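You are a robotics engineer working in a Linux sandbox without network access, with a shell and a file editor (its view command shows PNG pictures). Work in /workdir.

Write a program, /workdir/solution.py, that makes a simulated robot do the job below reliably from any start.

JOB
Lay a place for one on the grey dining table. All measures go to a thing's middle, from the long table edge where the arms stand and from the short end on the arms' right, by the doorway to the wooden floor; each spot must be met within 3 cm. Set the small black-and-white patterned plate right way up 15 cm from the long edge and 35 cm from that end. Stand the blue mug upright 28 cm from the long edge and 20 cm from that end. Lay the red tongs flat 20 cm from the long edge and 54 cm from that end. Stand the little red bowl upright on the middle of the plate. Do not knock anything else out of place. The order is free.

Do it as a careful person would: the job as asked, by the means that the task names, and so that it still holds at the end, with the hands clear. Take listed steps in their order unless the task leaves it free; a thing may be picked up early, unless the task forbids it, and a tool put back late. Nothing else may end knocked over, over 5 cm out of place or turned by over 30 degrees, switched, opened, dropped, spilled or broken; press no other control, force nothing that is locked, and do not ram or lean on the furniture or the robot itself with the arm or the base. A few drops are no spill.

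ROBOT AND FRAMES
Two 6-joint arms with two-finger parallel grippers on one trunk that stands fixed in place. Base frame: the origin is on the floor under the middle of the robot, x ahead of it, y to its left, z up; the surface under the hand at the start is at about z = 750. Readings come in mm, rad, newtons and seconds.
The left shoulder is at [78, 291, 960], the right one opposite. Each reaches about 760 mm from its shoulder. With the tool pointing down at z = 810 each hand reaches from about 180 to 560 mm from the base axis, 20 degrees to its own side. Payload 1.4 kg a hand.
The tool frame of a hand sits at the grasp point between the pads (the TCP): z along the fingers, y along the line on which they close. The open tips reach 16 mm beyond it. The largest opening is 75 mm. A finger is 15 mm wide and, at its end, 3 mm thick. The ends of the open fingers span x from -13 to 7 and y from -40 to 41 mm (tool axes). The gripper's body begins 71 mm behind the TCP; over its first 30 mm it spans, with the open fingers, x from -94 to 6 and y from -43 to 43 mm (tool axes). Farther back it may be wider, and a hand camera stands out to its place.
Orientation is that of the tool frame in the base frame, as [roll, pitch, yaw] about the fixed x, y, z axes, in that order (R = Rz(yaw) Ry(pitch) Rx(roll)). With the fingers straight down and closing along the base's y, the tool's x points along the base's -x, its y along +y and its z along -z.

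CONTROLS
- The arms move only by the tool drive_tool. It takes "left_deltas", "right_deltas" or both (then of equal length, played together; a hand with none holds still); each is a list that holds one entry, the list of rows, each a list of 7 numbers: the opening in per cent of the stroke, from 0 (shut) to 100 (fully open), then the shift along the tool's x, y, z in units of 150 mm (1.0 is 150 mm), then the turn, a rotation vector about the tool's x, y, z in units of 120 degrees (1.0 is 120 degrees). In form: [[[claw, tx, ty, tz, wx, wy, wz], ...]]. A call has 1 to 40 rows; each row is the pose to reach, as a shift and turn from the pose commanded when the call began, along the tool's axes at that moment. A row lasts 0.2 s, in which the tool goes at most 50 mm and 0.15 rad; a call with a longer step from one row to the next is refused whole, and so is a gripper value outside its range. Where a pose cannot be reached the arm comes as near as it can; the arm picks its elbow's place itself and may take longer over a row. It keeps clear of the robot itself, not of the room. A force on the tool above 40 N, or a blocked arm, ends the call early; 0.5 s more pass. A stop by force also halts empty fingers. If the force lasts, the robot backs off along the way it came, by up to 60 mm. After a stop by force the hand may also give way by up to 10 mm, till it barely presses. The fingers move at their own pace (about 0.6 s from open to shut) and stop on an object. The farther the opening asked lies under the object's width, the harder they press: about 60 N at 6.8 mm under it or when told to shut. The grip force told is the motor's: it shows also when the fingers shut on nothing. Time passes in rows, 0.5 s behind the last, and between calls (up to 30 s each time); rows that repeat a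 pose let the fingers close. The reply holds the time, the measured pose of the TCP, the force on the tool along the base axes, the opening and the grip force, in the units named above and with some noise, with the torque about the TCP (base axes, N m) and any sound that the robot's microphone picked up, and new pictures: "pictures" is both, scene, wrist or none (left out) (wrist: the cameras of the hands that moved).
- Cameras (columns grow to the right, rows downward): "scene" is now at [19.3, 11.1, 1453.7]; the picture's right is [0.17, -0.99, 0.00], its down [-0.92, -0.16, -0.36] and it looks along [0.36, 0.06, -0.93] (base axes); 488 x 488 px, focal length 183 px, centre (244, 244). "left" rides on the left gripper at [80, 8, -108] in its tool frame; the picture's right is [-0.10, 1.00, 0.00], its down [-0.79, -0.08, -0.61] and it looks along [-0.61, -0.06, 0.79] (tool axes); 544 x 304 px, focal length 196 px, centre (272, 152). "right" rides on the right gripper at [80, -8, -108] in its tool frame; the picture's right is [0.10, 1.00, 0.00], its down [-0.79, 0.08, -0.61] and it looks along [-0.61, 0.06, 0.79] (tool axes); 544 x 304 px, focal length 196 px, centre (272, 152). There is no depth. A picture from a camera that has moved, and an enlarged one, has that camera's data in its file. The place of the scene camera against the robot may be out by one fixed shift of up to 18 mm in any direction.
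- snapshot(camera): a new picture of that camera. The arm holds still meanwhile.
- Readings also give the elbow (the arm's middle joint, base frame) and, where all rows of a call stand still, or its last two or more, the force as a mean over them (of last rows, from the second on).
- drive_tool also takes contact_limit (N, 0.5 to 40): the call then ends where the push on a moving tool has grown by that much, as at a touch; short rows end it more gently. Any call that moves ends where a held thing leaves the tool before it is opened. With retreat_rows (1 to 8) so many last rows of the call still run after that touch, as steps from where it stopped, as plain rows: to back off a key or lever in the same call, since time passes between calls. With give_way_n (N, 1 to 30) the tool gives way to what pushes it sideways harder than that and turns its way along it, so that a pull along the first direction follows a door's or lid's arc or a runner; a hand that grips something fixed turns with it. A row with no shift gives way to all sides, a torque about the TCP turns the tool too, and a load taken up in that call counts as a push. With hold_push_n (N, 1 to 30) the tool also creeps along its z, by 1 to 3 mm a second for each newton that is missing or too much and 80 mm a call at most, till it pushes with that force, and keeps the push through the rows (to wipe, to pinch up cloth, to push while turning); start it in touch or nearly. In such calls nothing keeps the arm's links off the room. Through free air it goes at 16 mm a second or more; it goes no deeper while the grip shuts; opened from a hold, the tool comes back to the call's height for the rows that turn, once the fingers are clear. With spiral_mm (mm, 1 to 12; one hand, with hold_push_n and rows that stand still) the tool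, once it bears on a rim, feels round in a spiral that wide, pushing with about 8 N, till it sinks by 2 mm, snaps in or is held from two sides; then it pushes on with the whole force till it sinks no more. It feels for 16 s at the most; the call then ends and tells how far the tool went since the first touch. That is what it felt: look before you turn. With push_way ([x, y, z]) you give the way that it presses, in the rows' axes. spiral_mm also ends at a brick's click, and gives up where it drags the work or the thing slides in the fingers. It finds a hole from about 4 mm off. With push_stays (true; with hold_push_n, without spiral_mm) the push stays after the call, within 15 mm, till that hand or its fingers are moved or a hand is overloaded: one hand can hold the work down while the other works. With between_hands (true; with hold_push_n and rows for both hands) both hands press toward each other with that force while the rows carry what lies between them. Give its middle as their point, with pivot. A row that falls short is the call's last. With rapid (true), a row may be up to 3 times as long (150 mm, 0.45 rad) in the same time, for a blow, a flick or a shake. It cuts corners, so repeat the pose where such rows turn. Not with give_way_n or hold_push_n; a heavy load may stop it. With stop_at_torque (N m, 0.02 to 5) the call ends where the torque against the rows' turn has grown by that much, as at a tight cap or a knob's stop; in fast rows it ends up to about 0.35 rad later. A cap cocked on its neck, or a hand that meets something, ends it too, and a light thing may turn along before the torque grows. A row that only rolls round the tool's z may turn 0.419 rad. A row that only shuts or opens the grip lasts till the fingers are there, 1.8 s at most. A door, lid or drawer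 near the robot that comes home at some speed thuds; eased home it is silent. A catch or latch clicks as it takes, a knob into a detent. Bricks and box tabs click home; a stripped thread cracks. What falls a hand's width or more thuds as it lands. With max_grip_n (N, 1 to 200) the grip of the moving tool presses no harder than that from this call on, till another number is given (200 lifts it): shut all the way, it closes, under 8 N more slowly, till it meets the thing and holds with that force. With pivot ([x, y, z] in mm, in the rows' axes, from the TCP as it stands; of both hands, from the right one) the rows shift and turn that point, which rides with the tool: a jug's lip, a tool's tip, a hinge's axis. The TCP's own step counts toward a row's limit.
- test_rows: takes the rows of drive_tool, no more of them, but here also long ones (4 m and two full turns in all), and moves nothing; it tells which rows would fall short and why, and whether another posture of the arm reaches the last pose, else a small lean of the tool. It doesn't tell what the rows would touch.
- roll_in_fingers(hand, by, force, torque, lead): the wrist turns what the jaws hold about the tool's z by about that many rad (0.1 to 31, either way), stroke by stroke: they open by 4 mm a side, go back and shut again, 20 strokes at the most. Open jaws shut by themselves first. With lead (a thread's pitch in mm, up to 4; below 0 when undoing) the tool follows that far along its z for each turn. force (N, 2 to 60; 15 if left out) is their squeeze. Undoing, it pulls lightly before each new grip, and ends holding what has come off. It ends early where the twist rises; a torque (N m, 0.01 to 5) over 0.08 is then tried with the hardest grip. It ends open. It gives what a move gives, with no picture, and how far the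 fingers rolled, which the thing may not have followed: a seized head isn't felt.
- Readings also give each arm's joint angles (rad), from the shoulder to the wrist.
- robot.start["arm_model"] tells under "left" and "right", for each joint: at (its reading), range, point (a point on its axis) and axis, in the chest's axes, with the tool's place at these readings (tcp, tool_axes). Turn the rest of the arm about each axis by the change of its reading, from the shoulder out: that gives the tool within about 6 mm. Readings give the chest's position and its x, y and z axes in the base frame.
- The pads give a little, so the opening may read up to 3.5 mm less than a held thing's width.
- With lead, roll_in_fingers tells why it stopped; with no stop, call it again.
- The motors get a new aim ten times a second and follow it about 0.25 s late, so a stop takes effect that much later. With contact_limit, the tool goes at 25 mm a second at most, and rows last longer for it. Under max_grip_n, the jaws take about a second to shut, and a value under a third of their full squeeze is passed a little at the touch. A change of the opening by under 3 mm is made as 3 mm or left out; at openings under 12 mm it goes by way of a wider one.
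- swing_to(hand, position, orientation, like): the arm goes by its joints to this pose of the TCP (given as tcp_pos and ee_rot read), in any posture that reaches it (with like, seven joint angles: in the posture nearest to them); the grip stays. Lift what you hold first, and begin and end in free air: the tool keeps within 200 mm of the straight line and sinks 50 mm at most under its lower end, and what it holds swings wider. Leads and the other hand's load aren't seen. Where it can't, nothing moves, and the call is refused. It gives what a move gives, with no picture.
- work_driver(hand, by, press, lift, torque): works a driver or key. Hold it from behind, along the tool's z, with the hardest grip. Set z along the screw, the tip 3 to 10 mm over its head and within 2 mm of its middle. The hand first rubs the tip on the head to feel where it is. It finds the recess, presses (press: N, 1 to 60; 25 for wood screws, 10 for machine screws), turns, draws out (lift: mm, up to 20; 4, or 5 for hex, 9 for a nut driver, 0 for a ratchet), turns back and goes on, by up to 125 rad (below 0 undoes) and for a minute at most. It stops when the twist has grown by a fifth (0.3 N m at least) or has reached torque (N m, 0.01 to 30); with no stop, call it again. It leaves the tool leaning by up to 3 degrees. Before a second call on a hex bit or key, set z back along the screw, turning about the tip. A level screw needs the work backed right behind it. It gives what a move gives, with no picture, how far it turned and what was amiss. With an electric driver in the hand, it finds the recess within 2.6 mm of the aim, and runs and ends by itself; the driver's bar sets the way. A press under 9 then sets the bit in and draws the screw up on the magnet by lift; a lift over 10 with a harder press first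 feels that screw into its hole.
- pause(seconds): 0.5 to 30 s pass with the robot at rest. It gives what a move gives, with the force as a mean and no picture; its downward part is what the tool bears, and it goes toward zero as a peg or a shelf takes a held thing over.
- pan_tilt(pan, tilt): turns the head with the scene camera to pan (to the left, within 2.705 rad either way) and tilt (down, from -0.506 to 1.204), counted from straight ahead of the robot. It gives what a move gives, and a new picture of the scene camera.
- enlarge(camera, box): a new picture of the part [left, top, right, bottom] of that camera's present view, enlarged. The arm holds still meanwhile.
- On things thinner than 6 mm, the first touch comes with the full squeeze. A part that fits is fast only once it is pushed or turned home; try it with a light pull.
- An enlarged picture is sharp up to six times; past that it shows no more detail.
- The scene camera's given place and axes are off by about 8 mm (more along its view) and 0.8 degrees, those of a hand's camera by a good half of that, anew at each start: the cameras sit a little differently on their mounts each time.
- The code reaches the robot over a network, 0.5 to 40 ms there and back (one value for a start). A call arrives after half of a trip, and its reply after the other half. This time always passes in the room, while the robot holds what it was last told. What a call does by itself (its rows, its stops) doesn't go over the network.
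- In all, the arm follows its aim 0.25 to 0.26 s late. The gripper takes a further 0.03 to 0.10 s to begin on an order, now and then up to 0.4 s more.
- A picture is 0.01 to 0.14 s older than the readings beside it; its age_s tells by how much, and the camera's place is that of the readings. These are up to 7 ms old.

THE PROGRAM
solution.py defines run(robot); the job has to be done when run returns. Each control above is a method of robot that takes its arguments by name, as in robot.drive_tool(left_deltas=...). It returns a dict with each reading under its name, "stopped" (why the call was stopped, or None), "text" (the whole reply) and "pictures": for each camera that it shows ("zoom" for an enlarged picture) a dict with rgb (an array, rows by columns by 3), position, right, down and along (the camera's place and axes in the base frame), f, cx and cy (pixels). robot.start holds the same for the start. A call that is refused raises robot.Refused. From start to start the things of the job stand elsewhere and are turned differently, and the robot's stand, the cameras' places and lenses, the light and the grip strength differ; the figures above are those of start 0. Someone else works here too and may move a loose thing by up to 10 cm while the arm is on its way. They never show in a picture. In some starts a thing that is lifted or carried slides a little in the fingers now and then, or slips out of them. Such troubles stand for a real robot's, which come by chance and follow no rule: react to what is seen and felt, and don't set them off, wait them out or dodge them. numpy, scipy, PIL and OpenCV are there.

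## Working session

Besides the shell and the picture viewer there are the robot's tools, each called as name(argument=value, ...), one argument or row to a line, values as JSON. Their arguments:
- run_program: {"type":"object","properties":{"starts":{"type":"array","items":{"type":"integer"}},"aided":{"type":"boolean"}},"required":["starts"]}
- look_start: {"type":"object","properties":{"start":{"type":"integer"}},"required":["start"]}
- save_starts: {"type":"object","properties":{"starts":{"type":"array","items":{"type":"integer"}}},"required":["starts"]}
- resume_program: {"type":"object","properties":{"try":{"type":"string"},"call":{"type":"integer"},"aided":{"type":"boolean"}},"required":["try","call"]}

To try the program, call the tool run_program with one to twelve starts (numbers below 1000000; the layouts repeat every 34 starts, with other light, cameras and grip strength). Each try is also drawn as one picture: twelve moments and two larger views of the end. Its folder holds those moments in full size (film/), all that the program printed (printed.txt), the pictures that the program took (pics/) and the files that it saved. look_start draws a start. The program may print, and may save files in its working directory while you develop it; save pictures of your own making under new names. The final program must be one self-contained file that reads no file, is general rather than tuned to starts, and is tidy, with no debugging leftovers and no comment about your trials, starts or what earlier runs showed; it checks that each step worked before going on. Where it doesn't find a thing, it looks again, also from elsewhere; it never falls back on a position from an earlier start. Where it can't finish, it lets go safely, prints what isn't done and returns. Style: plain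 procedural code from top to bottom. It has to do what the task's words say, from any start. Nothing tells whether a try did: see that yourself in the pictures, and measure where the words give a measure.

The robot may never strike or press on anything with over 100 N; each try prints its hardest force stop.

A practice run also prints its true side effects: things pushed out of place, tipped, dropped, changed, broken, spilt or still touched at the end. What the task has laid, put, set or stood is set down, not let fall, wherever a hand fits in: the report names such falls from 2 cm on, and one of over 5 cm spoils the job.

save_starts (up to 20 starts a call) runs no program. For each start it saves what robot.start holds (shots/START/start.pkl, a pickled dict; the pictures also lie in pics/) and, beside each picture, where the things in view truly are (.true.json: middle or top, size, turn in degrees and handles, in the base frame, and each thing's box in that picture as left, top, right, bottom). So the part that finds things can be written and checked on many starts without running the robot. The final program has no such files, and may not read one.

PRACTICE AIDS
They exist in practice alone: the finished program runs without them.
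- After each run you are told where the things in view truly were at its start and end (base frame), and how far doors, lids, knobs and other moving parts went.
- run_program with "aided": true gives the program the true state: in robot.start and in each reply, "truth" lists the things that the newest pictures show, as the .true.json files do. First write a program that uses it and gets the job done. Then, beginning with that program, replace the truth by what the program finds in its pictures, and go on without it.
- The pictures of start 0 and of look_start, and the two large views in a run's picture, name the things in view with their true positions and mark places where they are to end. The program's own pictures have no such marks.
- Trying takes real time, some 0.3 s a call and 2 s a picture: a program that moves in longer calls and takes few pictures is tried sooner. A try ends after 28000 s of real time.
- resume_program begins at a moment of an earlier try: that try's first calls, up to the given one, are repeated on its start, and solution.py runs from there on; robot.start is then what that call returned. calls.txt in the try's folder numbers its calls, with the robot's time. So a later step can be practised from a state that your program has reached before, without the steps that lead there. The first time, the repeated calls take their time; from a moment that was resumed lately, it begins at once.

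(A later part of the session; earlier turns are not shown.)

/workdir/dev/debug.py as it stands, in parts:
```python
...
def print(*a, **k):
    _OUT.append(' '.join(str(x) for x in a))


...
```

```bash
cd /workdir; md5sum solution.py runs/022_start34000/solution.py runs/024_start34033/solution.py; python - <<'E'
import numpy as np, glob
from PIL import Image
# table, plate, mug, tongs, bowl: true middles at the end, as reported
R=np.array([
[638,340,323,3,459,-146,374,205,322,5],[638,240,321,-93,452,-243,370,109,321,-94],[638,240,321,-95,454,-241,378,106,320,-99],
[638,340,317,8,455,-142,372,208,318,8],[688,340,368,21,503,-145,421,203,370,21],[688,340,370,10,504,-144,423,201,366,8],
[588,290,268,-41,407,-196,327,163,269,-40],[638,290,313,-37,454,-189,378,157,322,-35],[638,290,319,-27,453,-191,371,166,315,-23],
[638,290,318,-36,455,-195,375,160,315,-40],[638,240,322,-92,456,-241,377,111,326,-91],[738,390,424,58,557,-95,478,256,419,58],
[588,290,271,-35,405,-192,327,161,271,-34],[588,290,268,-37,404,-199,322,160,269,-31],[638,290,321,-42,451,-191,374,157,324,-44],
[638,340,319,5,455,-145,369,211,318,11],[638,290,326,-46,456,-188,369,158,327,-49],[638,290,322,-42,455,-192,370,159,324,-42],
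[738,290,419,-39,557,-191,471,161,417,-41],[638,340,322,10,456,-139,371,212,324,15],[638,290,320,-44,456,-195,373,157,323,-41],
[588,290,269,-39,400,-189,325,161,272,-38],[688,340,372,16,507,-147,425,203,372,17],[688,290,370,-45,506,-193,423,153,374,-35],
[688,290,372,-42,505,-193,419,157,373,-38],[638,240,321,-94,457,-242,377,106,321,-99],[688,290,371,-25,499,-190,421,167,373,-27],
[638,290,325,-49,454,-189,371,158,325,-47],[638,240,317,-97,448,-237,377,106,317,-101],[588,290,270,-41,407,-194,324,160,271,-35],
[688,340,369,12,505,-145,425,206,359,17],[688,340,369,16,501,-145,425,208,379,12],[638,240,317,-91,452,-237,374,106,315,-97],
[638,290,318,-34,454,-195,375,157,318,-38]],float)
corner=R[:,:2]-[467.5,680]
for n,c,g in (('plate',2,corner+[150,350]),('mug',4,corner+[280,200]),('tongs',6,corner+[200,540]),('bowl',8,R[:,2:4])):
    d=np.linalg.norm(R[:,c:c+2]-g,axis=1); print(n,len(d),'mean %.1f worst %.1f (start %d)'%(d.mean(),d.max(),34000+d.argmax()))
fs=sorted(glob.glob('runs/02[234]_start34*')); P=[open(f+'/printed.txt').read() for f in fs]
for k in ('left the tool','no longer there','held up','Not done'): print(k,[f[-5:] for f,p in zip(fs,P) if k in p])
M=Image.new('RGB',(6*300,2*300))
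for i,f in enumerate(fs[-12:]):
    z=sorted(glob.glob(f+'/pics/*_zoom.png'))[-1]; M.paste(Image.open(z).resize((300,300)),(i%6*300,i//6*300))
M.save('pics/ends.png')
E
```

```text
bf62982c0d2e501ecd4ea80c5f7c2b7a  solution.py
bf62982c0d2e501ecd4ea80c5f7c2b7a  runs/022_start34000/solution.py
bf62982c0d2e501ecd4ea80c5f7c2b7a  runs/024_start34033/solution.py
plate 34 mean 5.1 worst 15.0 (start 34026)
mug 34 mean 5.6 worst 10.4 (start 34000)
tongs 34 mean 9.3 worst 17.0 (start 34026)
bowl 34 mean 4.4 worst 11.2 (start 34030)
left the tool ['34004', '34005', '34013', '34015']
no longer there ['34000', '34001', '34002', '34003', '34005', '34007', '34009', '34010', '34012', '34016', '34017', '34021', '34030', '34032', '34033']
held up ['34022']
Not done []
```

View /workdir/pics/ends.png

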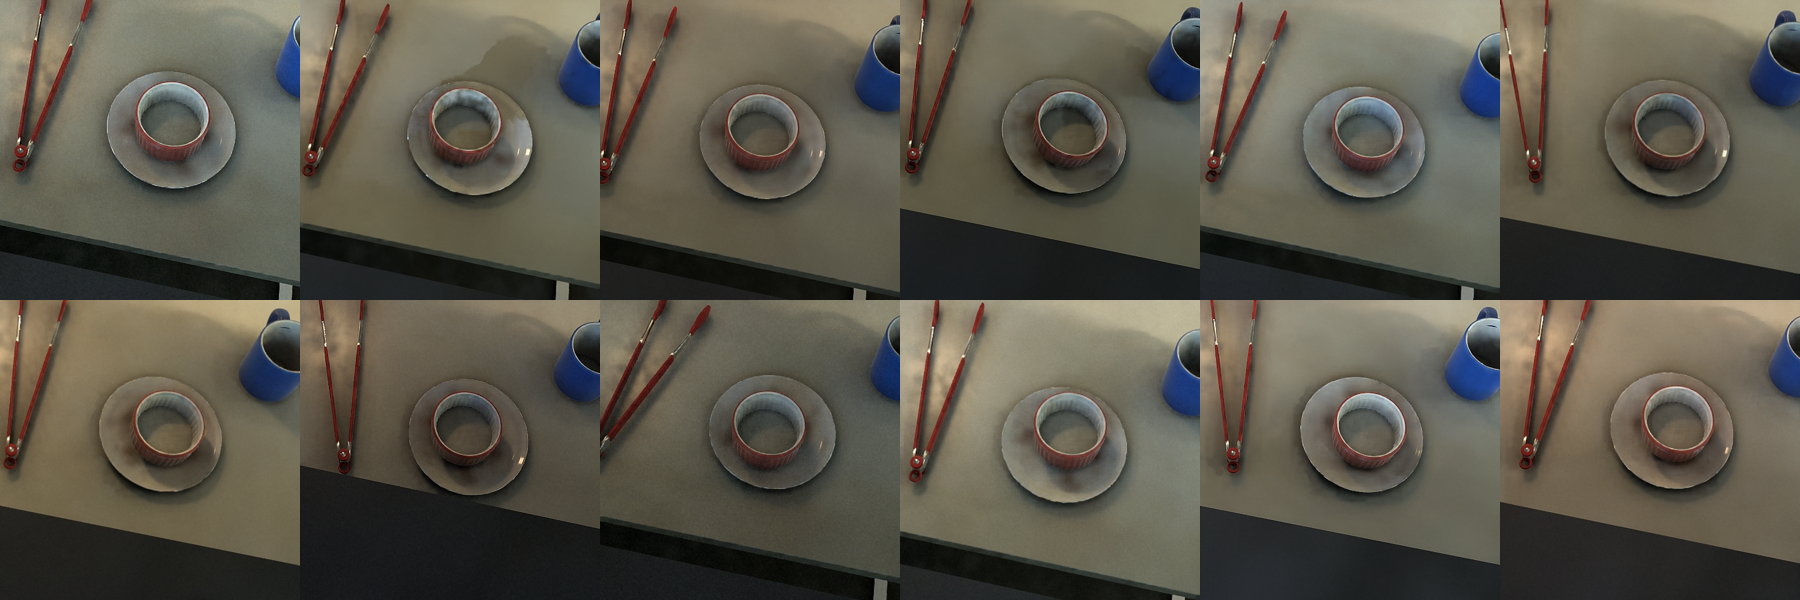

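View /workdir/runs/024_start34026/film.png

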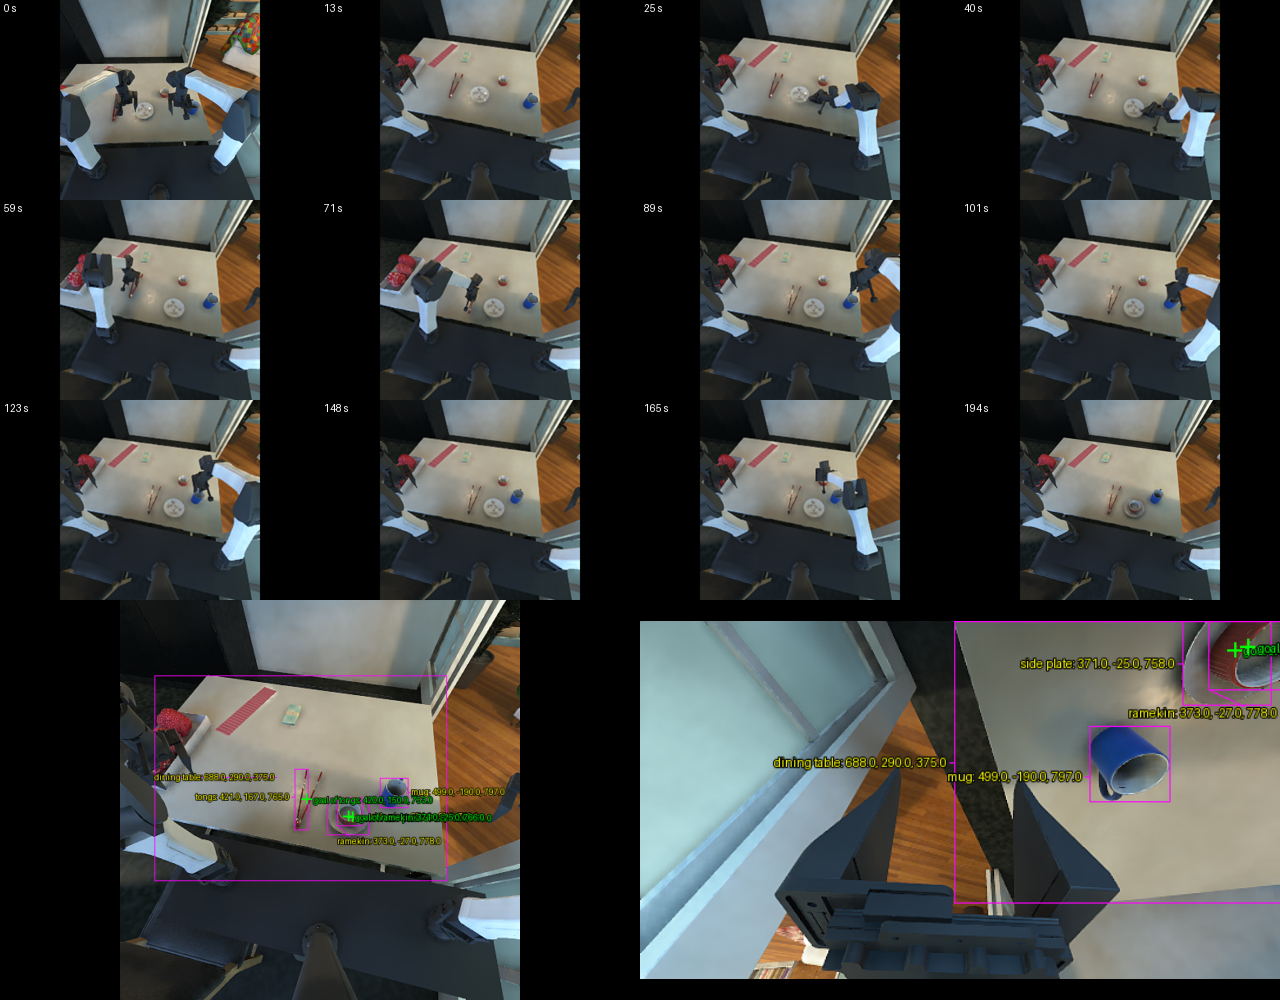

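```bash
cd /workdir && md5sum solution.py && wc -l solution.py && python3 -c "import ast;ast.parse(open('solution.py').read());print('parses')"
```

```text
bf62982c0d2e501ecd4ea80c5f7c2b7a  solution.py
1168 solution.py
parses
```

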